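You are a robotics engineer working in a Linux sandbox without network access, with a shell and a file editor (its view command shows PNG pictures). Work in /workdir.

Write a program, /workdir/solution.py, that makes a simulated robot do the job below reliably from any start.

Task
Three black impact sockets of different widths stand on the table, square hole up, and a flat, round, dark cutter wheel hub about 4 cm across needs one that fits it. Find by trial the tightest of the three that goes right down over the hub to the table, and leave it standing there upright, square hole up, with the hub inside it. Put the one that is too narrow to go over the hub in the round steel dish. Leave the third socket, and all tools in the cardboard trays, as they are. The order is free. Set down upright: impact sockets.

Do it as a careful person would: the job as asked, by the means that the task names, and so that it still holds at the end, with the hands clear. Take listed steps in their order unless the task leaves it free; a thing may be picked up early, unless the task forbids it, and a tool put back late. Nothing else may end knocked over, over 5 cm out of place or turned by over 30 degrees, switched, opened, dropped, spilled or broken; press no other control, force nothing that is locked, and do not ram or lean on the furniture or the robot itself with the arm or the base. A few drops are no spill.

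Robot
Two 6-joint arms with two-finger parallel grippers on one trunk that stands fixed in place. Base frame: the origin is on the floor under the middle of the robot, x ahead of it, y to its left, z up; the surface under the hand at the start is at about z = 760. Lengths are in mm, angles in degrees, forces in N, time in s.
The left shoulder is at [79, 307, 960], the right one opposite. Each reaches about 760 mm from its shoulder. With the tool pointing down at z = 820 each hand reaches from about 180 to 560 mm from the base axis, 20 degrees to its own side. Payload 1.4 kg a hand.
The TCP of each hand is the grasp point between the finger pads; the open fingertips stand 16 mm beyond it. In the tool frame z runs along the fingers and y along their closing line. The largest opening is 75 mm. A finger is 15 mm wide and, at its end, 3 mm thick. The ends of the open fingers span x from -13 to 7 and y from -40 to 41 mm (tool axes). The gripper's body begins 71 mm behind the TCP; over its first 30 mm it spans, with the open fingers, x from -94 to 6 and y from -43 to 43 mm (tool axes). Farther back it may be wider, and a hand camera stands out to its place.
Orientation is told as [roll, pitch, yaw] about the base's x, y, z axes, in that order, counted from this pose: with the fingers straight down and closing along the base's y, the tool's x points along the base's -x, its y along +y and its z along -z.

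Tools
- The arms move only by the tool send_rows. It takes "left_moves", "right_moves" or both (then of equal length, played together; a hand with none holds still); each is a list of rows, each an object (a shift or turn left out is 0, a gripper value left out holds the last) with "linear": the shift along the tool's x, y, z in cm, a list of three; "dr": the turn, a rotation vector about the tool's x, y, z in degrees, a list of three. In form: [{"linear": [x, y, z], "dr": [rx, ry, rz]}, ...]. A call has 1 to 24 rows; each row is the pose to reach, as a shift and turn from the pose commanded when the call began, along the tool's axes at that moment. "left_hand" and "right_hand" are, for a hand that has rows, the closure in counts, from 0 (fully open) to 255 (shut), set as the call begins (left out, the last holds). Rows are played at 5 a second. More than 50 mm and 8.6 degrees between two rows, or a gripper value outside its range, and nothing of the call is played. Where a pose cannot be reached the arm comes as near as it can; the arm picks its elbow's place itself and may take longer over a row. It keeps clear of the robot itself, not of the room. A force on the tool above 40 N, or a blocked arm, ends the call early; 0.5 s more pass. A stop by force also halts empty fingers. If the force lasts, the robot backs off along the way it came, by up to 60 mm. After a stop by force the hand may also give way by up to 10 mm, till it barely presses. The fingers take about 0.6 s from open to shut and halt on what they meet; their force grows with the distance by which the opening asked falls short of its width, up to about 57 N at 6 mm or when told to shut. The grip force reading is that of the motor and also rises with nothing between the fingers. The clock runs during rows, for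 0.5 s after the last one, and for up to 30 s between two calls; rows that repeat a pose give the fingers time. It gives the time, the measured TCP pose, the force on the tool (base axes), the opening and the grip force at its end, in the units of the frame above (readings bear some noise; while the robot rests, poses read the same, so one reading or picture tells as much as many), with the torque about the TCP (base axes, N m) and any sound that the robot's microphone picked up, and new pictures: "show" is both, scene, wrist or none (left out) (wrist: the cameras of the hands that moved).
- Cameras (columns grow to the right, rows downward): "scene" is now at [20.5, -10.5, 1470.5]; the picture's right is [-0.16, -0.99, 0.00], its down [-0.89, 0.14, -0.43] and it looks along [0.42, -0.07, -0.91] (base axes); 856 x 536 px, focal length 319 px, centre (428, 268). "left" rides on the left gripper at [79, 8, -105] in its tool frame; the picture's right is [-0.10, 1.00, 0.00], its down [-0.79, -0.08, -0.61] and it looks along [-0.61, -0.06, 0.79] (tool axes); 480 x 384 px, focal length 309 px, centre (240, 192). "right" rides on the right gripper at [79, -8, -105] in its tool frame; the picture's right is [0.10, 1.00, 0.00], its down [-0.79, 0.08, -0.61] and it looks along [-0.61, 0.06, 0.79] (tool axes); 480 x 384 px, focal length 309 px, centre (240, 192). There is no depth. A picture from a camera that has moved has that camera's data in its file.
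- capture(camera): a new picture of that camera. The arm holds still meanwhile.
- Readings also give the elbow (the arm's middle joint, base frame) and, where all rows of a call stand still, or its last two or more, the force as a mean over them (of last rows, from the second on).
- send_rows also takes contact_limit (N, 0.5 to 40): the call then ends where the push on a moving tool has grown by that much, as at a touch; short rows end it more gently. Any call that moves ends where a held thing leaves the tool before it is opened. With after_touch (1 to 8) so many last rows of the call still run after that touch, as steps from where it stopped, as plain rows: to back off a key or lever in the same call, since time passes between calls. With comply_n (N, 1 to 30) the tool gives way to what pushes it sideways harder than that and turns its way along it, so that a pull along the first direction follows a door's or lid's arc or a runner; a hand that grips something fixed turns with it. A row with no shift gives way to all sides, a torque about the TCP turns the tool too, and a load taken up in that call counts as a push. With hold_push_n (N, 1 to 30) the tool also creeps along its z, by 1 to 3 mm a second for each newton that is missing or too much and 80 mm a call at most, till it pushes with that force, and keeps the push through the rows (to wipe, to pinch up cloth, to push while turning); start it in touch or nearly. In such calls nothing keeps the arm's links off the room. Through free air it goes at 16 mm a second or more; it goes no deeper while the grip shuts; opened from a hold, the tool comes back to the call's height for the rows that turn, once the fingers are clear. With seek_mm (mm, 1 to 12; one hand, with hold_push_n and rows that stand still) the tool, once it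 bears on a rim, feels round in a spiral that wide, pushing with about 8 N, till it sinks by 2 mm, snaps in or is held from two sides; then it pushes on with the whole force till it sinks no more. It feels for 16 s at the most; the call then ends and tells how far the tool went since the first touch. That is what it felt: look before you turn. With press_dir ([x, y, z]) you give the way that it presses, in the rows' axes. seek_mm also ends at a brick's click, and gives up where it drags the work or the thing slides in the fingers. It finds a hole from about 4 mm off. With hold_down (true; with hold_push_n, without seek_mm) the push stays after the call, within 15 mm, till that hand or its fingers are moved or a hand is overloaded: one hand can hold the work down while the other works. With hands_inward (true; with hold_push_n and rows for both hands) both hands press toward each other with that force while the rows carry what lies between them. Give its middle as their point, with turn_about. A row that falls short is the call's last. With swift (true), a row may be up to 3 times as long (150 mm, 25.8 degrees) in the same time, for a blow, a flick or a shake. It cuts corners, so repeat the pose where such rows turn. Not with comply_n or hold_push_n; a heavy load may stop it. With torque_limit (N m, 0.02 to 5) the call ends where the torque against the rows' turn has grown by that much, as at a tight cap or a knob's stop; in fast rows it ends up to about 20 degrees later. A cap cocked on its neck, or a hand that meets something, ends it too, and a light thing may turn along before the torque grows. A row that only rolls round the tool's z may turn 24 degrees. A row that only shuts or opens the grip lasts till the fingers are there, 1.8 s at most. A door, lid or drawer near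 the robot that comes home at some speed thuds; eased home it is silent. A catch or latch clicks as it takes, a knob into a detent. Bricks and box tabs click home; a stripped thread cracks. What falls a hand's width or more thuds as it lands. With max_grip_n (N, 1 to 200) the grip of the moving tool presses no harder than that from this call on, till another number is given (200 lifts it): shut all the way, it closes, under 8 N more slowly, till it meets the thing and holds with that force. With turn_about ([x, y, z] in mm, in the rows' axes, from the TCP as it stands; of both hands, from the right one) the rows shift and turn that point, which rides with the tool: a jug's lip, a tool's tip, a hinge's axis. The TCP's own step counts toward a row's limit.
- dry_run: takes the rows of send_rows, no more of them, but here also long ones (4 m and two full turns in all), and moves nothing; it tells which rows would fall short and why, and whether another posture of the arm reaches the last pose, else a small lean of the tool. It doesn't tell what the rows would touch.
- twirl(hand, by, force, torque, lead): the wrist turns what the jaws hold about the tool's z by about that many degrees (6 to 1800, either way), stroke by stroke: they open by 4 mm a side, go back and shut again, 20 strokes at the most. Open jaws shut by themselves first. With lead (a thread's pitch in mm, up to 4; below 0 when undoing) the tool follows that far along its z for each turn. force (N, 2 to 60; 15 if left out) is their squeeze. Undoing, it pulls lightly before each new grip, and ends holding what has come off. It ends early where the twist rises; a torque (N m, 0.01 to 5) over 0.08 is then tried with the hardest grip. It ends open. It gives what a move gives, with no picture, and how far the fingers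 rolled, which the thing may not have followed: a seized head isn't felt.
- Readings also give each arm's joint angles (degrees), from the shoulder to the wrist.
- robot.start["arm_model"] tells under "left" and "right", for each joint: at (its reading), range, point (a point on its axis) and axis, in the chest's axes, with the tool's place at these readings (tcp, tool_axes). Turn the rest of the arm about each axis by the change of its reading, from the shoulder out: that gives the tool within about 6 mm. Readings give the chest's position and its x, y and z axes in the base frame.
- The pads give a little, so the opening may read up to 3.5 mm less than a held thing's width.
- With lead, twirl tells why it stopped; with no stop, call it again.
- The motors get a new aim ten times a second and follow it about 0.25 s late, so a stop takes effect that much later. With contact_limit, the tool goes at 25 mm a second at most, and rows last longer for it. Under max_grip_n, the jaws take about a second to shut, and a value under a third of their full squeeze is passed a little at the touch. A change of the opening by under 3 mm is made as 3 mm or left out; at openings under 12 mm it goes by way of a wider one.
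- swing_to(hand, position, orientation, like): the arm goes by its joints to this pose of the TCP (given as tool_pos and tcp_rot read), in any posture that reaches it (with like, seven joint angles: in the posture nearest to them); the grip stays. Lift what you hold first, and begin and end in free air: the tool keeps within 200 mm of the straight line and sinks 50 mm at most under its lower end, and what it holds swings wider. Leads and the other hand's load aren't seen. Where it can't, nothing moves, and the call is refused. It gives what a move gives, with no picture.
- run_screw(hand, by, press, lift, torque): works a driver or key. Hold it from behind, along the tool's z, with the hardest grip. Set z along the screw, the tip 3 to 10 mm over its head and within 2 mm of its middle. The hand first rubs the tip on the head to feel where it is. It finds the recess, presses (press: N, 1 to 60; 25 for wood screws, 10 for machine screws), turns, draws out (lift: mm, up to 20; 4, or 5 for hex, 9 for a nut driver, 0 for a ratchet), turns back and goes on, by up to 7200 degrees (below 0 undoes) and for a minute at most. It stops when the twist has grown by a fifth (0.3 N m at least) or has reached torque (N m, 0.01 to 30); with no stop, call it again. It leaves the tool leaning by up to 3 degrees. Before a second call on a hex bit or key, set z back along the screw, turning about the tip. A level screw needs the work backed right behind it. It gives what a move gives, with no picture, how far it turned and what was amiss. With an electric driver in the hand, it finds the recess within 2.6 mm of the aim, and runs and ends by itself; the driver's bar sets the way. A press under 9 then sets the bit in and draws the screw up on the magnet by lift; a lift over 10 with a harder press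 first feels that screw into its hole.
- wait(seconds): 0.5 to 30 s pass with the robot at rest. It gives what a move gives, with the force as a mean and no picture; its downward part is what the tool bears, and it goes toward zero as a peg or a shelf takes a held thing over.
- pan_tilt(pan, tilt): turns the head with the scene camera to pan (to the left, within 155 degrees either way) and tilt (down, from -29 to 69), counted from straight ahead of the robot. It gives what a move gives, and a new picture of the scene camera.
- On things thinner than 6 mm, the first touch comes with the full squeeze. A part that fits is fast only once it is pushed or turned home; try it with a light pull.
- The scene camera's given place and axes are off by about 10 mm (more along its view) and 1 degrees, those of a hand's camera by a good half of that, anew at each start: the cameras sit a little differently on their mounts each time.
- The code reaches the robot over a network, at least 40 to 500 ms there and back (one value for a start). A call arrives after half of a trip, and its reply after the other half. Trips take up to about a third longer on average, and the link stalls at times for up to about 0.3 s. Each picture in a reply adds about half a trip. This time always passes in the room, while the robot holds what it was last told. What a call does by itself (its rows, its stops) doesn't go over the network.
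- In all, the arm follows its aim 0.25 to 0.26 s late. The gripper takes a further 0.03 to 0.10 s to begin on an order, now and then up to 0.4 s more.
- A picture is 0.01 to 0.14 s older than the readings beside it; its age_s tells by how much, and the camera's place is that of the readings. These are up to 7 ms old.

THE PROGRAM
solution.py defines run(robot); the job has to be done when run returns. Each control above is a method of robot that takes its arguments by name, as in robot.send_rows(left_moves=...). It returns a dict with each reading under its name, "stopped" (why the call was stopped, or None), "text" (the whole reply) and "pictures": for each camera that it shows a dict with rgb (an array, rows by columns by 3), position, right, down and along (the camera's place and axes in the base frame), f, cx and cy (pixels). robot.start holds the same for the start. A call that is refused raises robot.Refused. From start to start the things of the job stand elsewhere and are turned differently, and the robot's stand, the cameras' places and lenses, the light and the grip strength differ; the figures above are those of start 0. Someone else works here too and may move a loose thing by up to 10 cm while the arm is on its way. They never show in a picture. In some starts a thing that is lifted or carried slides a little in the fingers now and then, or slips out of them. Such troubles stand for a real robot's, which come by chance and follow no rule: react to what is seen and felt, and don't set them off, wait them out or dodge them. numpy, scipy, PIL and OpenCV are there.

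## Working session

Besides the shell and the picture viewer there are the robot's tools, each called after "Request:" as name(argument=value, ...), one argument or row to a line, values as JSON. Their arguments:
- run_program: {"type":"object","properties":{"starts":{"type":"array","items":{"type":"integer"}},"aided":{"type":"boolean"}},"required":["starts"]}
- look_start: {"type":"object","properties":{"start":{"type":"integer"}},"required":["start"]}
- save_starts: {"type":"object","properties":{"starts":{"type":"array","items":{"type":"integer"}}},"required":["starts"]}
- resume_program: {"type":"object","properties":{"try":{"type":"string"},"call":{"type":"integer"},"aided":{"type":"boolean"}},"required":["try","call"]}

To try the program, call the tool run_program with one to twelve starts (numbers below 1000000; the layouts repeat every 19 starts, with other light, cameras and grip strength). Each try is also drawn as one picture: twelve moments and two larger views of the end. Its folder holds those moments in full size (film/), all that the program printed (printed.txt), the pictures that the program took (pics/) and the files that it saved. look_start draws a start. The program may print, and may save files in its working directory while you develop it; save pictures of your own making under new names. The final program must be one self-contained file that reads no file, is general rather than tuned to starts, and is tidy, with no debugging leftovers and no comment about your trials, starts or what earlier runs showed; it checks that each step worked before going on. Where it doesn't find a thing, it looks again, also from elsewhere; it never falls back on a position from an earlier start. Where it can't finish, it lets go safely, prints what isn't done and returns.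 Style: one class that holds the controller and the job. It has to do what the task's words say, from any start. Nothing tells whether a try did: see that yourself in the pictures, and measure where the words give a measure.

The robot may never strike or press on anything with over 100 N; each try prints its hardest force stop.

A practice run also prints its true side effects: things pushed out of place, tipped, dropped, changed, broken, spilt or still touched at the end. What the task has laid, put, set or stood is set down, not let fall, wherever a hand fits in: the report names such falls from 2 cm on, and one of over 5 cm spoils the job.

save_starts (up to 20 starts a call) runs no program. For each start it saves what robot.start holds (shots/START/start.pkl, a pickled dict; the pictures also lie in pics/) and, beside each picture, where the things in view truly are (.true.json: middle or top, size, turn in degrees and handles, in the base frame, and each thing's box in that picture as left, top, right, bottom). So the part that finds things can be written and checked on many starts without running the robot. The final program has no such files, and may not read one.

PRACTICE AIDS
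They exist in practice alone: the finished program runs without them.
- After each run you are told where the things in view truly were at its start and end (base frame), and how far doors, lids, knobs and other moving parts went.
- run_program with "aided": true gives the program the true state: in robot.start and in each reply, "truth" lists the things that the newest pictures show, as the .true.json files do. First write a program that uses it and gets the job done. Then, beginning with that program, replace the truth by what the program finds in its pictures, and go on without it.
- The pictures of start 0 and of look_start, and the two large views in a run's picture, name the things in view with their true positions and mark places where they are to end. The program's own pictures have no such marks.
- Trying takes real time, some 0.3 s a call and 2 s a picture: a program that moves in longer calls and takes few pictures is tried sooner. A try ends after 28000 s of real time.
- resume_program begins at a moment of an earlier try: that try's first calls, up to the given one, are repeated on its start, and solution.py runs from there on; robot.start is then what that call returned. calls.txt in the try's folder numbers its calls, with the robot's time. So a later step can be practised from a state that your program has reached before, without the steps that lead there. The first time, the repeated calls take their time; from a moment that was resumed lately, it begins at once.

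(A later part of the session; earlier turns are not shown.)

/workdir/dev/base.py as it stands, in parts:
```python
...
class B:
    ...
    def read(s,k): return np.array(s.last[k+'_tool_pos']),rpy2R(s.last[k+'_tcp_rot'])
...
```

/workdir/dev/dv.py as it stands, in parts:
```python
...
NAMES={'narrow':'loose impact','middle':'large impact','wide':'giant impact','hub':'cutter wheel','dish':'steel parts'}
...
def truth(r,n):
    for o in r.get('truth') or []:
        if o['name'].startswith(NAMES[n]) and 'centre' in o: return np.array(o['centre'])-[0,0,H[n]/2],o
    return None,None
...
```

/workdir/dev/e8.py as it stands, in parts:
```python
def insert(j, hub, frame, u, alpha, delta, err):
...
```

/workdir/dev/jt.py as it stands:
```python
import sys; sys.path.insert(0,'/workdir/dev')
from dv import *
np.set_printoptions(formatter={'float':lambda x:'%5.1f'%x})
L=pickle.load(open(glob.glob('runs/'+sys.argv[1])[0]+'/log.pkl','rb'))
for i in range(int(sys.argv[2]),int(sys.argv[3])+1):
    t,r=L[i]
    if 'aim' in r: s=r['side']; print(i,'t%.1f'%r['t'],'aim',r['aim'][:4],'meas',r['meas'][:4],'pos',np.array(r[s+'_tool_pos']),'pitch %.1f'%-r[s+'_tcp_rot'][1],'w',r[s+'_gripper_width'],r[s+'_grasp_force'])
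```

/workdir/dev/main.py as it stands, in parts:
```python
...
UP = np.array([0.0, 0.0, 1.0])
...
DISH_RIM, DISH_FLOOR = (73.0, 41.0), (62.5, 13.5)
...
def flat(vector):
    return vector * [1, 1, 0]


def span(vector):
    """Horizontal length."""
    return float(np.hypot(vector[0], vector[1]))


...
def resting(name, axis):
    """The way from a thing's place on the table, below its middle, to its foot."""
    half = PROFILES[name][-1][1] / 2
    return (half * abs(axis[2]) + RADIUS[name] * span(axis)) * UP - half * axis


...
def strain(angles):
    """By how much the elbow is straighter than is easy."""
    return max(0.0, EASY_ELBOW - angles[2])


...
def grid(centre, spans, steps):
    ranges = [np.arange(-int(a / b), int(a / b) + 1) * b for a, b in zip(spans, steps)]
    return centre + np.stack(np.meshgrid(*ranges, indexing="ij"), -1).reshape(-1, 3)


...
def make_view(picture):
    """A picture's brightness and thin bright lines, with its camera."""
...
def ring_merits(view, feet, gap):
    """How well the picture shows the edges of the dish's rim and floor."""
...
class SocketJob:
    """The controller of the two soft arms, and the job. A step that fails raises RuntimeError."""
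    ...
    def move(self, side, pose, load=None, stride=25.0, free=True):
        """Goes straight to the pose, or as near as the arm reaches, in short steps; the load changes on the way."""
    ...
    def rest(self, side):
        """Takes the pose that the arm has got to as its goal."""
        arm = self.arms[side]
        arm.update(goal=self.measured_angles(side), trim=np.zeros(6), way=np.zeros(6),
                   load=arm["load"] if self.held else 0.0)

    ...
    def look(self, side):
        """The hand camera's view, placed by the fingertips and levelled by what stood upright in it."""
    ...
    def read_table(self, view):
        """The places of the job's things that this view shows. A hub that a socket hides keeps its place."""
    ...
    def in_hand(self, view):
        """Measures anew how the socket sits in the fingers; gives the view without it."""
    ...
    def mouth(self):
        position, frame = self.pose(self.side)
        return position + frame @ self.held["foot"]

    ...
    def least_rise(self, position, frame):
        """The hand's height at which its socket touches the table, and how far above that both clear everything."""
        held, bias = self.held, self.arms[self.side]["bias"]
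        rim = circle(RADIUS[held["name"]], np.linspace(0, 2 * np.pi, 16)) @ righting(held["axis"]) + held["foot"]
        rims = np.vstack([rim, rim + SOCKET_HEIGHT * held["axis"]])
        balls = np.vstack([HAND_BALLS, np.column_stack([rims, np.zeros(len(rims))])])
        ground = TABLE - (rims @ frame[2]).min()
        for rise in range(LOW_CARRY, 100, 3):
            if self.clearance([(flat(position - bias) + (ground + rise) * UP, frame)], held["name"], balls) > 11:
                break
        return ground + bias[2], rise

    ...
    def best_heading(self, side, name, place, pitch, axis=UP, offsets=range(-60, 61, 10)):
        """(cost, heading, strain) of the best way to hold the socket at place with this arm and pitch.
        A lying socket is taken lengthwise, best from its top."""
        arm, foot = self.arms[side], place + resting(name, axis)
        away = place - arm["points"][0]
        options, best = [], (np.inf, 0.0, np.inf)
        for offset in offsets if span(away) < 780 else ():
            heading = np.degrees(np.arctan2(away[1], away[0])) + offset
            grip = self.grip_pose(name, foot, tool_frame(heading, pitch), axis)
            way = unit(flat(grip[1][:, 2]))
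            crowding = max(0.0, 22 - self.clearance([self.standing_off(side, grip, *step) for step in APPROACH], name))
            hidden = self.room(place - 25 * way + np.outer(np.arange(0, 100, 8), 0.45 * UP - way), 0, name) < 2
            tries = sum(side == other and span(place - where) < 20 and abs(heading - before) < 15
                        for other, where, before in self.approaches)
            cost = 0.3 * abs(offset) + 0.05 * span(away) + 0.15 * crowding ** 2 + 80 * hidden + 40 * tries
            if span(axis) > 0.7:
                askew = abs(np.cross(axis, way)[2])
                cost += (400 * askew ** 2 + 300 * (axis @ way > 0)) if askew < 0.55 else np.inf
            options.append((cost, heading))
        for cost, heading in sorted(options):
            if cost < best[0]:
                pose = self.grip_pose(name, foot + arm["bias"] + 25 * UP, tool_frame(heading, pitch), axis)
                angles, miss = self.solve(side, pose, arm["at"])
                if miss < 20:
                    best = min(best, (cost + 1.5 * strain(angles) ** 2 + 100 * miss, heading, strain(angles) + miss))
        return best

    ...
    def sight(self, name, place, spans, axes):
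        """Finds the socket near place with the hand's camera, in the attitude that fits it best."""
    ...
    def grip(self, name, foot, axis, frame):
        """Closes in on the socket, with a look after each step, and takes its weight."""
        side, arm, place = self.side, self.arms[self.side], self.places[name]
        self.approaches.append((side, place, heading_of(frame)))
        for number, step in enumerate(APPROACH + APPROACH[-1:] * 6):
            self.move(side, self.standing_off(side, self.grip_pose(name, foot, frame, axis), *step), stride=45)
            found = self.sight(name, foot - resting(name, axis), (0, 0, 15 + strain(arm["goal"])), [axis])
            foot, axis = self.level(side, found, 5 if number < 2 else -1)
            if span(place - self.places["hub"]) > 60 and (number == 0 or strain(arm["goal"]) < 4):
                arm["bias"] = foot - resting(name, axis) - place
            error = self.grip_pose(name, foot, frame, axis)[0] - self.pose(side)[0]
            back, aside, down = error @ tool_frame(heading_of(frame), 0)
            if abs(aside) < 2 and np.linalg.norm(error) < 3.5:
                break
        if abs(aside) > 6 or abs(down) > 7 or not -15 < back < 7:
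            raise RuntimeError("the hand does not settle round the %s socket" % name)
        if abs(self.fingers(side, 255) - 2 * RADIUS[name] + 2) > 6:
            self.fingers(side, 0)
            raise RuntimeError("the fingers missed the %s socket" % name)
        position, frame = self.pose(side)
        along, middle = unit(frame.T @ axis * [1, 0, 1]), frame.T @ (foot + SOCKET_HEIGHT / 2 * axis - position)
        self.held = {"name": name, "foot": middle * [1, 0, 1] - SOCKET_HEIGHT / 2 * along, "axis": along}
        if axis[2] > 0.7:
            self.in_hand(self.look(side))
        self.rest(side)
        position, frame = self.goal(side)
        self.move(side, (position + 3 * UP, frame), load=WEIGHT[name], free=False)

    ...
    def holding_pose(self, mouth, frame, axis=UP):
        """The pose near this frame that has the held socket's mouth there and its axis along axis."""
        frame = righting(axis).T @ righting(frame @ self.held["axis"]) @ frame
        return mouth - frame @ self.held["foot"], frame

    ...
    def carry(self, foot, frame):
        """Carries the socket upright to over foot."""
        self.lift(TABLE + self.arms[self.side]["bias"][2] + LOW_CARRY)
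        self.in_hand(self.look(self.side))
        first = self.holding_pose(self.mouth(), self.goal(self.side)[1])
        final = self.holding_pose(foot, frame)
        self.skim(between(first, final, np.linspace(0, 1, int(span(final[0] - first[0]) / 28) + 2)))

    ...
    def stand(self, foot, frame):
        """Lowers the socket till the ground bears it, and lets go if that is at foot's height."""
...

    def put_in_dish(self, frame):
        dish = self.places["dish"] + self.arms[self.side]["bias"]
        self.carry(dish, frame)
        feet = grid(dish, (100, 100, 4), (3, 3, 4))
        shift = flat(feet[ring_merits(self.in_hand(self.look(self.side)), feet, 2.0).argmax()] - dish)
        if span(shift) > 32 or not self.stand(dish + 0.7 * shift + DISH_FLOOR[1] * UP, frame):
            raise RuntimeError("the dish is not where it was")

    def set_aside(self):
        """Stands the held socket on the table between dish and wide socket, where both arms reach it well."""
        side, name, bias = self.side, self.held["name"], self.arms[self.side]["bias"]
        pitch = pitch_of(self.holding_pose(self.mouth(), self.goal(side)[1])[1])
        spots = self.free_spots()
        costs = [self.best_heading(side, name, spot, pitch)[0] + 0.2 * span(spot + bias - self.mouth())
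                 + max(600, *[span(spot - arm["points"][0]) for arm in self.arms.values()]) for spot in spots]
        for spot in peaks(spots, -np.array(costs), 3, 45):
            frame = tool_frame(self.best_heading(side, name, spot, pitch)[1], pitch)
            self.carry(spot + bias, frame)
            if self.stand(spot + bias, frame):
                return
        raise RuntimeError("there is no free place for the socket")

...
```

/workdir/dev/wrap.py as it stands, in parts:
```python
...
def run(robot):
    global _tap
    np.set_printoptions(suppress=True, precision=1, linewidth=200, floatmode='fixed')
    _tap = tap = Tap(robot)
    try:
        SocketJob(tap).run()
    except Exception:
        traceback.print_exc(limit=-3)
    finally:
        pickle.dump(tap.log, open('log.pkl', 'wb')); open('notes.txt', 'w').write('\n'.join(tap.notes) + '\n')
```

View /tmp/m.png

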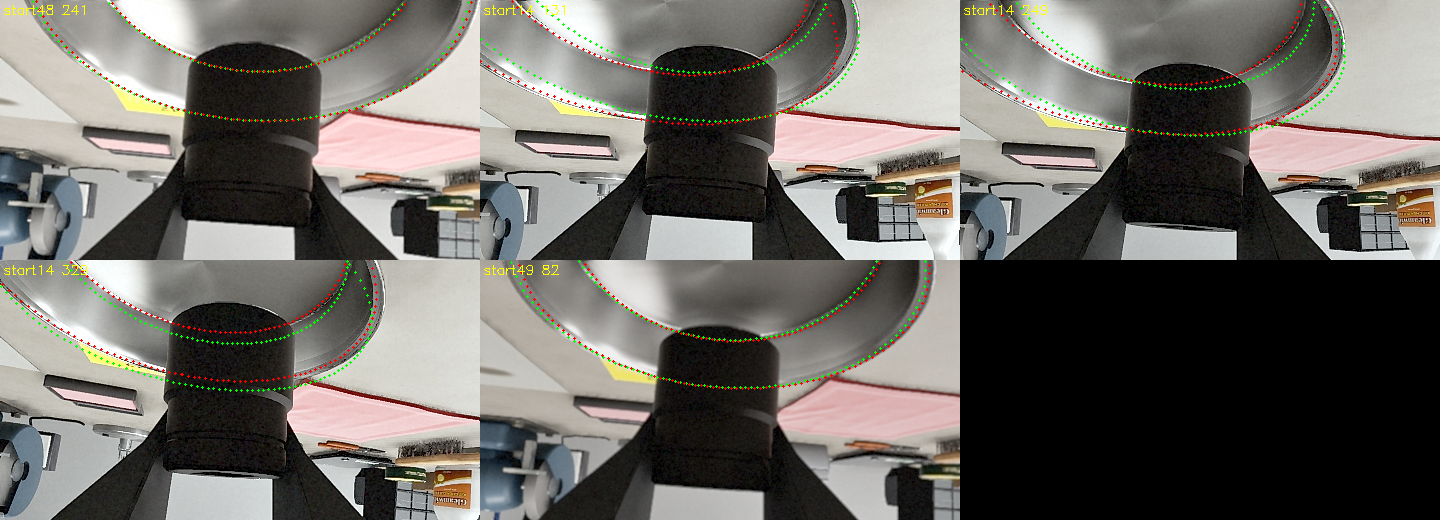

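```bash
cd /workdir; cat dev/mk.py; python - <<'EOF'
s=open('dev/main.py').read()
def rep(a,b):
    global s
    assert s.count(a)==1,(s.count(a),a)
    s=s.replace(a,b)
def block(a,b,new):
    global s
    i=s.index(a); j=s.index(b,i); s=s[:i]+new+s[j:]
block('    def put_in_dish','    def set_aside','''    def put_in_dish(self, frame):
        """Centres the held socket over the dish by the rings that the hand's camera sees, and stands it there."""
        dish = self.places["dish"] + self.arms[self.side]["bias"]
        self.carry(dish, frame)
        for _ in range(3):
            feet = grid(dish, (100, 100, 4), (3, 3, 4))
            shift = flat(feet[ring_merits(self.in_hand(self.look(self.side)), feet, 2.0).argmax()] - dish)
            if span(shift) > 60:
                break
            dish = dish + 0.8 * shift
            self.move(self.side, self.holding_pose(flat(dish) + self.mouth()[2] * UP, frame))
            if span(shift) < 25 and self.stand(dish + DISH_FLOOR[1] * UP, frame):
                return
        raise RuntimeError("the dish is not where it was")

''')
rep('''held["name"], balls) > 11:''','''held["name"], balls) > 10 + rise / 12:''')
rep('''            found = self.sight(name, foot - resting(name, axis), (0, 0, 15 + strain(arm["goal"])), [axis])
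''','''            found = self.sight(name, foot - resting(name, axis), 1.3 * strain(arm["goal"]) + 15 * UP, [axis])
''')
open('dev/main.py','w').write(s)
EOF
sed -n 15,28p runs/026_start46/calls.txt | cut -c1-120; python dev/jt.py 026_start46 43 62 2>&1 | cut -c1-200
```

```text
import pickle,sys
run,call,force,n=sys.argv[1],int(sys.argv[2]),float(sys.argv[3]),int(sys.argv[4])
L=pickle.load(open('runs/%s/log.pkl'%run,'rb'))
kws=[L[i][1]['kw'] for i in range(call+1,call+1+n) if L[i][1]['call']=='swing_to']; side=kws[0]['hand']
open('solution.py','w').write('''
import numpy as np
S=%r
def tr(robot):
    c=robot.capture(camera=S); return [(o['centre'],o.get('tilt')) for o in c['truth'] if o['name'].startswith('loose')]
def run(robot):
    r=robot.send_rows(**{S+'_moves':[{'linear':[0,0,0]}]*2,S+'_hand':255,'max_grip_n':%r})
    print(r['t'],r[S+'_gripper_width'],r[S+'_grasp_force'],tr(robot))
    K=%r
    for kw in K+K[::-1]+K:
        r=robot.swing_to(**kw)
        print(r['t'],r[S+'_gripper_width'],r[S+'_grasp_force'],tr(robot))
        if r[S+'_grasp_force']<3 or r[S+'_gripper_width']<30: break
    robot.wait(seconds=1); print(tr(robot))
'''%(side,force,kws))
15 16.2 s swing_to
16 17.1 s swing_to
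17 17.9 s swing_to
18 19.0 s wait
19 19.1 s capture
20 20.7 s swing_to
21 21.6 s swing_to
22 22.6 s wait
23 22.7 s capture
24 23.7 s swing_to
25 24.5 s swing_to
26 25.4 s swing_to
27 26.2 s swing_to
28 27.0 s swing_to
44 t45.0 aim [ 19.5  54.4  59.3  22.8] meas [ 19.3  55.4  59.8  23.0] pos [637.8 -97.5 851.5] pitch 41.5 w 74.9 0.0
45 t45.8 aim [ 20.6  53.8  66.1   9.0] meas [ 20.5  54.5  65.4   9.7] pos [656.0 -82.5 856.2] pitch 50.1 w 74.9 0.0
46 t46.6 aim [ 21.8  56.8  71.0  -4.4] meas [ 21.6  55.9  70.3  -3.8] pos [669.1 -71.2 845.2] pitch 57.4 w 74.9 0.1
49 t48.9 aim [ 21.6  68.0  56.8  -4.5] meas [ 21.6  67.2  57.5  -3.6] pos [699.2 -63.2 811.2] pitch 58.7 w 74.9 0.0
52 t51.1 aim [ 21.6  70.5  52.0  -1.5] meas [ 21.6  69.7  52.4  -1.7] pos [708.6 -60.1 812.9] pitch 59.3 w 74.9 0.0
53 t51.9 aim [ 21.5  72.8  47.4   1.1] meas [ 21.5  71.8  48.5   0.1] pos [714.0 -58.8 810.9] pitch 59.3 w 74.9 0.2
54 t52.7 aim [ 21.4  75.3  42.4   4.0] meas [ 21.5  74.4  43.1   3.4] pos [719.5 -57.6 810.1] pitch 58.8 w 74.9 0.1
55 t53.5 aim [ 21.3  77.7  37.9   6.6] meas [ 21.4  77.1  37.9   6.5] pos [722.9 -56.4 807.2] pitch 58.2 w 74.9 0.0
56 t54.4 aim [ 21.3  80.0  33.6   8.7] meas [ 21.4  79.2  33.9   8.4] pos [726.4 -54.9 806.6] pitch 58.3 w 74.9 0.1
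57 t55.2 aim [ 21.2  82.4  28.9  11.2] meas [ 21.4  82.8  28.6  12.4] pos [723.5 -56.4 789.4] pitch 55.8 w 74.9 0.0
58 t56.0 aim [ 21.2  84.2  24.6  12.9] meas [ 21.3  86.1  21.9  16.0] pos [726.1 -56.2 788.9] pitch 55.6 w 74.9 0.1
59 t56.8 aim [ 21.1  85.7  21.0  13.9] meas [ 21.2  85.6  22.1  13.3] pos [734.1 -53.8 801.4] pitch 58.6 w 74.9 0.0
62 t61.8 aim [ 21.2  82.0  24.8  14.7] meas [ 21.3  81.3  26.9  12.5] pos [732.7 -53.7 820.6] pitch 59.0 w 74.9 0.0
```

```bash
cd /workdir; cat > dev/moved.py <<'EOF'
import sys; sys.path.insert(0,'/workdir/dev')
from dv import *
for run in sorted(glob.glob('runs/'+sys.argv[1])):
    try: L=pickle.load(open(run+'/log.pkl','rb'))
    except Exception: continue
    for n in NAMES:
        p0=None; touched=False
        for i,(t,r) in enumerate(L):
            p,o=truth(r,n)
            if p is not None:
                if p0 is None: p0=p
                elif np.linalg.norm(p-p0)>30:
                    print(run[5:],n,i,p0[:2],p[:2],'d %.0f'%np.linalg.norm(p-p0),'r %.0f -> %.0f'%tuple(min(np.hypot(q[0]-60,q[1]-s) for s in(300,-300)) for q in(p0,p))); break
                elif np.linalg.norm(p-p0)>2.5: break
EOF
python dev/moved.py '0*'
```

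```text
003_start0 middle 35 [490.  70.] [506. 115.] d 48 r 488 -> 483
005_start2 middle 2 [690. 170.] [689. 237.] d 67 r 643 -> 632
007_start8 narrow 8 [ 710. -150.] [ 640. -129.] d 73 r 667 -> 605
010_start6 narrow 8 [610.  50.] [556.  76.] d 60 r 604 -> 544
010_start9 middle 91 [490. 270.] [442. 304.] d 59 r 431 -> 382
014_start6 narrow 19 [610.  50.] [558.  19.] d 61 r 604 -> 572
015_start13 narrow 20 [560.   0.] [567.  31.] d 32 r 583 -> 574
015_start15 narrow 19 [660. -50.] [683.  -1.] d 54 r 650 -> 691
017_start15 narrow 20 [660. -50.] [598. -75.] d 67 r 650 -> 583
017_start8 narrow 19 [ 710. -150.] [ 668. -154.] d 42 r 667 -> 625
022_start11 narrow 18 [ 560. -150.] [ 523. -171.] d 43 r 522 -> 481
022_start3 middle 17 [540. 220.] [567. 265.] d 52 r 487 -> 508
022_start7 narrow 18 [ 560. -150.] [ 563. -107.] d 43 r 522 -> 539
023_start47 narrow 19 [510.  50.] [507.  93.] d 43 r 515 -> 493
025_start48 narrow 37 [ 560. -150.] [ 562. -151.] d 31 r 522 -> 524
026_start46 narrow 21 [ 710. -150.] [ 717. -119.] d 32 r 667 -> 681
```

```bash
cd /workdir; python - <<'EOF'
w=open('dev/wrap.py').read()
w=w.replace('''    try:
        SocketJob(tap).run()
''','''    try:
        if 'arm_model' not in robot.start or globals().get('ORIG'):
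            log = pickle.load(open('/workdir/runs/%s/log.pkl' % ORIG, 'rb')); now = tap.start; tap.start = log[0][1]; tap.log[0] = log[0]
            job = SocketJob(tap); job.places = job.read_table(make_view([r for t, r in log if r.get('call') == 'pan_tilt'][0]['pictures']['scene']))
            job.last = tap.wait(seconds=0.5); job.rest('left'); job.rest('right'); job.__dict__.update(globals().get('STATE', {})); job.run()
        else:
            SocketJob(tap).run()
''')
open('dev/wrap.py','w').write(w)
s=open('dev/main.py').read()
s=s.replace("                if miss < 20:\n","                if miss < 28:\n")
open('dev/main.py','w').write(s)
EOF
(cat dev/main.py dev/wrap.py; echo "ORIG='026_start46'") > solution.py; python -c "import solution"
```

```text
(no output)
```

Request:
resume_program(
  try="026_start46",
  call=34,
  aided=true,
)

```text
start 46: the program ran to its end; ended at 818 s after 789 calls; force stops 0; side effects: none; picture: runs/027_start46/film.png
truly, at the start (base frame, mm): large impact socket middle [690.0, 70.0, 788.0], turned -90.0 degrees; cutter wheel hub middle [650.0, -50.0, 767.0], turned -90.0 degrees; loose impact socket middle [710.0, -150.0, 788.0], turned -90.0 degrees; dish top [660.0, -300.0, 774.0], turned -90.0 degrees; giant impact socket middle [650.0, 220.0, 802.0], turned -90.0 degrees; steel parts dish middle [660.0, -300.0, 781.0], turned -90.0 degrees
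truly, at the end (base frame, mm): large impact socket middle [690.0, 70.0, 788.0], turned -90.0 degrees; cutter wheel hub middle [651.0, -50.0, 767.0], turned -90.0 degrees; loose impact socket middle [732.0, -54.0, 788.0], turned -91.0 degrees; dish top [660.0, -300.0, 774.0], turned -90.0 degrees; giant impact socket middle [650.0, 220.0, 802.0], turned -90.0 degrees; steel flat bar middle [600.0, -620.0, 764.0], turned -90.0 degrees; steel parts dish middle [660.0, -300.0, 781.0], turned -90.0 degrees; vice screw bar middle [451.0, -810.0, 806.0], turned to 0.0 degrees (shut 0.0, open 200.0)
truly, parts that move: vice jaw slides from 0 (shut) to 80 (open) mm: 0 at the start, 0 to 0 on the way, 0 at the end; pliers handle turns from 0 (shut) to 32 (open) degrees: 1.2 at the start, 1.2 to 1.2 on the way, 1.2 at the end; cash box key turns from 0 (shut) to 90 (open) degrees: 0 at the start, 0 to 0 on the way, 0 at the end; vice screw bar turns from 0 (shut) to 200 (open) degrees: 0 at the start, 0 to 0 on the way, 0 at the end
Starting over: the right arm cannot reach that far
Starting over: the right arm cannot reach that far
Starting over: the right arm cannot reach that far
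Starting over: the right arm cannot reach that far
Starting over: the right arm cannot reach that far
Starting over: the right arm cannot reach that far
Starting over: the right arm cannot reach that far
Starting over: the right arm cannot reach that far
Starting over: the right arm cannot reach that far
Starting over: the narrow socket is not where it was
Starting over: the narrow socket is not where it was
Starting over: the narrow socket is not where it was
Starting over: the narrow socket is not where it was
Starting over: the narrow socket is not where it was
Starting over: the narrow socket is not where it was
Starting over: the narrow socket is not where it was
Starting over: the narrow socket is not where it was
Starting over: the narrow socket is not where it was
Not done: the socket that is too narrow does not stand in the dish.
Not done: no socket stands over the hub.
```

```bash
cd /workdir; ls; ls dev; ls runs | tail -20; wc -l dev/main.py
```

```text
dev
pics
runs
shots
solution.py
start0
attbench.py
base.py
cal.py
calls.py
chk.py
dishstat.py
dishview.py
dv.py
e1.py
e10.py
e11.py
e12.py
e2.py
e3.py
e4.py
e5.py
e6.py
e7.py
e8.py
e9.py
fake.py
fitshow.py
fr.py
hubbench.py
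hubset.py
hubstat.py
id1.py
id2.py
jt.py
kin.py
main.py
main_v1.py
main_v2.py
main_v3.py
main_v4.py
mk.py
mont.py
moved.py
scenestat.py
settle.py
show.py
sightbench.py
sightref.py
sightset.py
sighttest.py
slips.py
sum.py
t1.py
t2.py
t3.py
trackbench.py
vis.py
wrap.py
zoom.py
021_start10
022_start10
022_start11
022_start16
022_start3
022_start7
023_start10
023_start14
023_start40
023_start46
023_start47
023_start48
023_start49
023_start50
024_start48
025_start48
026_start14
026_start46
026_start49
027_start46
970 dev/main.py
```

```bash
cd /workdir; sed -n 1,330p dev/main.py
```

```text
"""Tries impact sockets on a cutter wheel hub, from the narrowest up.

The one that stays on top of the hub goes into the steel dish; the next one is
left standing over the hub. Lengths are in mm, angles in degrees, forces in N.
"""
import cv2
import numpy as np
from scipy.spatial.transform import Rotation as Rot

UP = np.array([0.0, 0.0, 1.0])
TABLE = 760.0

# The parts, as (radius, height) from the foot up.
PROFILES = {
    "narrow": [(23.5, 0), (24.75, 1.2), (24.75, 28.6), (22.65, 31.3), (22.65, 54.3), (20.7, 56)],
    "middle": [(29.0, 0), (30, 1.1), (30, 25.8), (29.1, 31.2), (29.1, 54.2), (27.3, 56)],
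    "wide": [(51, 0), (52, 1), (52, 48), (27, 58), (27, 82), (25, 84)],
    "hub": [(18.6, 0), (19.5, 1.2), (19.5, 2.7), (17.6, 7.2), (19.5, 11.8), (19.5, 13.1), (18.4, 14.5)],
}
RADIUS = {"narrow": 25.0, "middle": 30.0, "wide": 52.0, "hub": 20.0, "dish": 76.0}
HUB_HEIGHT, SOCKET_HEIGHT = 14.0, 56.0
LYING_TILT = 93.0
DISH_RIM, DISH_FLOOR = (73.0, 41.0), (62.5, 13.5)
WEIGHT = {"narrow": 5.5, "middle": 8.4}
GRIP_HEIGHT = {"narrow": 38.0, "middle": 34.0}
PITCHES, BEST_PITCH, FLATTEST_WORK = (26, 32, 38, 44, 48, 52, 55, 58, 61), 44, 55

# The robot. Points are in the tool frame.
SIDES = {"left": 1, "right": -1}
JOINTS = [0, 1, 3, 4, 5, 6]
STIFFNESS = np.array([80.0, 80, 80, 12, 12, 12])  # N m / rad
FRICTION = np.array([0.1, 0.75, 0.5, 0.35, 0.05, 0.05])  # as the joints' lag
EASY_ELBOW, STRAIGHTEST_ELBOW = 48.0, 20.0  # between these the readings grow loose and slow
NEAREST_REACH = 295.0
FINGERS_DOWN = np.diag([-1.0, 1.0, -1.0])
PAD_MIDDLE = np.array([0.0, 0.0, -2.0])
FINGER_OUTLINE = np.array([(5.1, 44.2, -8), (4.9, 40.1, 16), (4.9, 37.4, 16), (-6.9, 37.5, 16), (-27.4, 37.5, -10)])
HAND_BALLS = np.array([(x, s * y, z, r) for s in (1, -1) for x, y, z, r in [
    (2, 39, 13, 3), (-6, 39, 13, 3), (1, 41, -6, 5), (-18, 41, -6, 5), (-3, 46, -30, 9),
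    (-8, 54, -60, 14), (-8, 25, -75, 14), (45, 0, -115, 20), (85, 8, -113, 32), (-50, 0, -105, 46)]], float)

ROUNDS = 20
LOW_CARRY = 14
APPROACH = [(75, 48), (40, 25), (12, 8), (0, 0)]  # (back, up) from the grip
# The socket comes down short of the hub, near rim low, and hooks it: (ahead, height over the hub, lean).
HOVER_AHEAD, HOVER_LEAN = -4.0, 7.0
HOOK = [(-4, 0, 7), (-1, -1, 7), (3, -2, 7), (1.5, -7, 3.5), (0, -12, 0)]
SURVEYS = [(0, 55, 440), (20, 50, 520), (-20, 50, 520)]  # pan, tilt, y of the parked hands


def unit(vectors):
    return vectors / np.maximum(np.linalg.norm(vectors, axis=-1, keepdims=True), 1e-9)


def flat(vector):
    return vector * [1, 1, 0]


def span(vector):
    """Horizontal length."""
    return float(np.hypot(vector[0], vector[1]))


def tilt_of(axis):
    return float(np.degrees(np.arccos(np.clip(axis[2], -1, 1))))


def righting(axis):
    """The smallest rotation that sets this axis upright."""
    return Rot.from_rotvec(unit(np.cross(axis, UP) + [1e-7, 0, 0]) * np.radians(tilt_of(axis))).as_matrix()


def resting(name, axis):
    """The way from a thing's place on the table, below its middle, to its foot."""
    half = PROFILES[name][-1][1] / 2
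    return (half * abs(axis[2]) + RADIUS[name] * span(axis)) * UP - half * axis


def tool_frame(heading, pitch):
    """The tool's axes, with the fingers raised by pitch from straight down toward heading."""
    return Rot.from_euler("yz", [-pitch, heading], degrees=True).as_matrix() @ FINGERS_DOWN


def heading_of(frame):
    return float(np.degrees(np.arctan2(-frame[0, 1], frame[1, 1])))


def pitch_of(frame):
    return 180 - tilt_of(frame[:, 2])


def strain(angles):
    """By how much the elbow is straighter than is easy."""
    return max(0.0, EASY_ELBOW - angles[2])


def between(start, end, parts):
    """Poses at these parts of the straight way from one (position, frame) to another."""
    turn = Rot.from_matrix(end[1] @ start[1].T).as_rotvec()
    return [(start[0] + part * (end[0] - start[0]), Rot.from_rotvec(part * turn).as_matrix() @ start[1])
            for part in parts]


def grid(centre, spans, steps):
    ranges = [np.arange(-int(a / b), int(a / b) + 1) * b for a, b in zip(spans, steps)]
    return centre + np.stack(np.meshgrid(*ranges, indexing="ij"), -1).reshape(-1, 3)


def circle(radius, phi):
    return radius * np.column_stack([np.cos(phi), np.sin(phi), 0 * phi])


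def cone(tilt, count):
    """Axes that are tilted by so much, to all sides."""
    phi = np.linspace(0, 2 * np.pi, count, endpoint=False)
    return list(circle(np.sin(np.radians(tilt)), phi) + np.cos(np.radians(tilt)) * UP)


def surface(profile):
    """Points about 1 mm apart on the solid of revolution with this profile."""
    corners = np.array(profile, float)
    rings = [np.linspace(a, b, int(np.linalg.norm(b - a)) + 1, endpoint=False) for a, b in zip(corners, corners[1:])]
    radius, height = np.vstack(rings + [corners[-1:]]).T
    phi = np.linspace(0, 2 * np.pi, 180, endpoint=False)[:, None]
    return np.stack([radius * np.cos(phi), radius * np.sin(phi), height + 0 * phi], -1).reshape(-1, 3)


SURFACES = {name: surface(profile) for name, profile in PROFILES.items()}
FALLEN = cone(17, 6) + cone(LYING_TILT, 16) + [-UP]


def make_view(picture):
    """A picture's brightness and thin bright lines, with its camera."""
    rgb = np.asarray(picture["rgb"], np.float32)
    grey = cv2.GaussianBlur(0.5 * (rgb.max(2) + rgb.mean(2)), (0, 0), 0.6)
    ridges = np.clip(cv2.morphologyEx(grey, cv2.MORPH_TOPHAT, np.ones((5, 5))) / 20, 0, 1)
    return {"grey": grey, "shine": cv2.GaussianBlur(ridges, (0, 0), 0.9),
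            "eye": np.array(picture["position"], float),
            "axes": Rot.from_matrix([picture["right"], picture["down"], picture["along"]]).as_matrix(),
            "f": picture["f"], "centre": np.array([picture["cx"], picture["cy"]]) - 0.5}


def project(view, points):
    local = (points - view["eye"]) @ view["axes"].T
    return view["f"] * local[..., :2] / np.maximum(local[..., 2:], 1.0) + view["centre"]


def sample(view, pixels, layer="grey"):
    """Values at a table of pixels; NaN outside the picture and where it is hidden."""
    return np.vstack([cv2.remap(view[layer], part.astype(np.float32), None, cv2.INTER_LINEAR, borderValue=np.nan)
                      for part in np.array_split(pixels, len(pixels) // 30000 + 1)])


def hide(view, polygon):
    """The view with this polygon blanked out."""
    mask = cv2.fillPoly(np.zeros(view["grey"].shape, np.uint8), [np.round(polygon).astype(np.int32)], 1)
    return dict(view, grey=np.where(mask > 0, np.float32(np.nan), view["grey"]))


def outline(view, name, foot, axis=UP, count=120):
    """The thing's points on its outline (counted from its foot), their pixels and outward normals."""
    points = SURFACES[name] @ righting(axis)
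    pixels = project(view, foot + points)
    offset = pixels - project(view, foot + axis * PROFILES[name][-1][1] / 2)
    sector = (np.arctan2(offset[:, 1], offset[:, 0]) / (2 * np.pi) % 1 * count).astype(int)
    order = np.lexsort((-np.hypot(*offset.T), sector))
    keep = order[np.unique(sector[order], return_index=True)[1]]
    along = np.roll(pixels[keep], -1, 0) - np.roll(pixels[keep], 1, 0)
    return points[keep], pixels[keep], unit(along[:, ::-1] * [1, -1])


def edge_merits(view, pixels, normals, gap):
    outer, inner = sample(view, pixels + gap * normals), sample(view, pixels - gap * normals)
    return np.clip(2.5 * (outer - inner) / (outer + inner + 20), -0.3, 1)


def shape_merits(view, name, feet, axis=UP, gap=1.5, dark=90):
    """How well a dark thing of this shape explains the picture at each of these neighbouring places."""
    points, _, normals = outline(view, name, feet.mean(0), axis, 48)
    pixels = project(view, feet[:, None] + points)
    middle = pixels.mean(1, keepdims=True)
    body = np.fmax(sample(view, 0.75 * pixels + 0.25 * middle), sample(view, 0.35 * pixels + 0.65 * middle))
    merits = edge_merits(view, pixels, normals, gap) - np.nan_to_num(np.clip((body - dark) / 60, 0, 1))
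    return np.nansum(merits, 1) / np.maximum(np.isfinite(merits).sum(1), 0.7 * len(points))


def shine_merits(view, feet):
    """How well the picture shows the dish's two shiny rings, with smooth ground beside them."""
    away = np.arctan2(*(feet.mean(0) - view["eye"])[1::-1])

    def shine(radius, height, arc=np.pi, count=48):
        ring = circle(radius, away + np.linspace(-arc, arc, count, endpoint=False)) + height * UP
        return np.nan_to_num(sample(view, project(view, feet[:, None] + ring), "shine")).mean(1)

    rings = 0.65 * shine(*DISH_RIM) + 0.35 * shine(*DISH_FLOOR, 1.2, 20)
    ground = 0.6 * shine(DISH_RIM[0] + 14, DISH_RIM[1]) + 0.4 * shine(DISH_FLOOR[0] - 14, DISH_FLOOR[1], 1.2, 20)
    return rings - ground


def ring_merits(view, feet, gap):
    """How well the picture shows the edges of the dish's rim and floor."""
    phi, merits = np.linspace(0, 2 * np.pi, 60, endpoint=False), []
    for radius, height in ((DISH_RIM[0] + 1.5, DISH_RIM[1]), (DISH_RIM[0] - 1.5, DISH_RIM[1]), DISH_FLOOR):
        pixels = project(view, feet[:, None] + circle(radius, phi) + height * UP)
        along = gap * unit(np.roll(pixels, 1, 1) - np.roll(pixels, -1, 1))
        across, lengthwise = [np.clip(np.abs(sample(view, pixels + way) - sample(view, pixels - way)) / 25, 0, 1)
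                              for way in (along[..., ::-1] * [1, -1], along)]
        merits.append(np.nansum(across - lengthwise, 1) / np.maximum(np.isfinite(across - lengthwise).sum(1), 15))
    return np.mean(merits, 0)


def peaks(feet, merits, count, apart):
    """The best places that lie at least so far apart."""
    merits, found = merits.copy(), []
    for _ in range(count):
        found.append(feet[merits.argmax()])
        merits[np.linalg.norm(feet - found[-1], axis=1) < apart] = -np.inf
    return found


def candidates(view, name, axis=UP):
    """The likeliest places of the thing on the table, as (merit, place, axis)."""
    def merits(places, gap):
        if name == "dish":
            return shine_merits(view, places)
        return shape_merits(view, name, places + resting(name, axis), axis, gap)

    blocks = grid(np.array([600, 0, TABLE]), (300, 600, 0), (100, 100, 1))
    cells = [grid(block, (48, 48, 0), (4, 4, 1)) for block in blocks]
    found = []
    for place in peaks(np.vstack(cells), np.concatenate([merits(cell, 1.5) for cell in cells]), 6, 40):
        near = grid(place, (4, 4, 0), (1, 1, 1))
        fine = merits(near, 1.0) + (ring_merits(view, near, 1.0) if name == "dish" else 0)
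        found.append((fine.max(), near[fine.argmax()], axis))
    return found


def find_edges(view, pixels, normals, reach):
    """For each pixel: the way along its normal to a dark-to-light edge, its contrast, and whether it is in view."""
    steps = np.arange(-reach - 2, reach + 2.1, 0.5)
    tangents = normals[:, ::-1] * [1, -1]
    line = pixels[:, None] + steps[:, None] * normals[:, None]
    values = np.mean([sample(view, line + k * tangents[:, None]) for k in (-1, 0, 1)], 0)
    seen = np.isfinite(values).all(1)
    values = np.nan_to_num(values)
    slope = values[:, 4:] - values[:, :-4]
    before, here, after, steps = slope[:, 1:-3], slope[:, 2:-2], slope[:, 3:-1], steps[4:-4]
    contrast = np.where((here >= before) & (here > after), here / (values[:, :-8] + 25), 0)
    best = np.arange(len(pixels)), (contrast * np.exp(-0.5 * (steps / reach) ** 2)).argmax(1)
    curve = np.minimum(before[best] - 2 * here[best] + after[best], -1e-6)
    shift = steps[best[1]] + 0.25 * np.clip((before[best] - after[best]) / curve, -1, 1)
    return shift, np.maximum(contrast[best], 0), seen


def fit(view, name, foot, axis=UP, lean=4.0, rise=30.0, gripped=False, reaches=(9, 6, 4, 3, 2, 2)):
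    """Fits the thing's foot and axis to its outline; lean and rise are how far axis and height may be off.
    A lit top has misleading edges: it counts only where the sides or the foot are hidden."""
    first_foot, first_axis = foot, axis
    stiffness = 1 / np.array([30.0, 30.0, rise, np.radians(lean), np.radians(lean)]) ** 2
    for reach in reaches:
        points, pixels, normals = outline(view, name, foot, axis)
        shift, contrast, seen = find_edges(view, pixels, normals, reach)
        heights, top = points @ axis, PROFILES[name][-1][1]
        above = heights if axis[2] > 0 else top - heights
        if gripped:
            seen &= (heights < 24) | (heights > 53)
        elif abs(axis[2]) > 0.8 and np.sum(seen & (above < 5)) > 10:
            seen &= above < 0.92 * top
        sides = righting(axis)[:2]
        moves = [0.1 * way for way in np.eye(3)]
        moves += [0.002 * (np.outer(heights, way) - np.outer(points @ way, axis)) for way in sides]
        slopes = np.column_stack([((project(view, foot + points + move) - pixels) * normals).sum(1) for move in moves])
        slopes /= [0.1, 0.1, 0.1, 0.002, 0.002]
        drift, step = np.r_[foot - first_foot, sides @ (axis - first_axis)], np.zeros(5)
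        for width in np.geomspace(reach, 0.5, 6):
            weight = 4 * seen * np.minimum(2 * contrast, 1) ** 2 / (1 + ((shift - slopes @ step) / width) ** 2) ** 2
            normal = slopes.T @ (weight[:, None] * slopes) + np.diag(stiffness)
            step = np.linalg.solve(normal, slopes.T @ (weight * shift) - stiffness * drift)
        foot, axis = foot + step[:3], unit(axis + step[3:] @ sides)
    misses, count = np.abs(shift - slopes @ step)[seen & (contrast > 0.15)], max(seen.sum(), 1)
    return {"foot": foot, "axis": axis, "outline": pixels, "agreed": np.sum(misses < 0.9),
            "support": np.sum(misses < 0.9) / count, "match": np.exp(-(misses / 0.5) ** 2).sum() / count,
            "spread": float(np.sqrt(np.trace(np.linalg.inv(normal)[:3, :3])))}


def credible(found):
    return found["support"] > 0.62 and found["agreed"] >= 18


def locate(view, name, foot, spans, axis=UP, **options):
    """The best fit of the thing within so far of foot, or None where the picture does not bear it out."""
    cells = [grid(cell, (12, 12, spans[2]), (4, 4, 2.5))
             for cell in grid(foot, (spans[0], spans[1], 0), (28, 28, 1))]
    merits = np.concatenate([shape_merits(view, name, cell, axis, 3.0, 170) for cell in cells])
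    fits = [fit(view, name, start, axis, **options) for start in peaks(np.vstack(cells), merits, 5, 7)]
    best = max(fits, key=lambda found: found["agreed"] * found["support"] ** 2)
    return best if credible(best) else None


def mount_error(view):
    """The shift of the fingertips from where this view (in the tool frame) expects them, or None."""
    edges = list(zip(FINGER_OUTLINE, FINGER_OUTLINE[1:], (10, 2, 4, 6)))
    points = np.vstack([np.linspace(a, b, count + 2)[1:-1] for a, b, count in edges])
    ahead = np.vstack([np.tile(0.01 * (b - a), (count, 1)) for a, b, count in edges])
    points, ahead = np.vstack([points, points * [1, -1, 1]]), np.vstack([ahead, ahead * [-1, 1, -1]])
    normals = unit(project(view, points + ahead) - project(view, points))[:, ::-1] * [-1, 1]
    shift = np.zeros(3)
    for spans, steps, gap in (((14, 14, 32), (1, 1, 2), 2.5), ((1.5, 1.5, 3), (0.25, 0.25, 0.5), 1.0)):
        shifts = shift + grid(np.zeros(3), spans, steps) @ view["axes"]
        merits = np.nan_to_num(edge_merits(view, project(view, shifts[:, None] + points), normals, gap)).mean(1)
        shift = shifts[merits.argmax()]
    return shift if merits.max() > 0.3 else None


class SocketJob:
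    """The controller of the two soft arms, and the job. A step that fails raises RuntimeError."""

    def __init__(self, robot):
        self.robot = robot
        self.last = robot.start
        self.arms = {side: self.model_arm(side) for side in SIDES}
        self.places = {}
        self.approaches = []  # (side, place, heading) of each try to pick a socket up
        self.side = None
        self.held = None
        self.too_narrow = False
        self.dished = False
        self.seated = False

    # Kinematics
```

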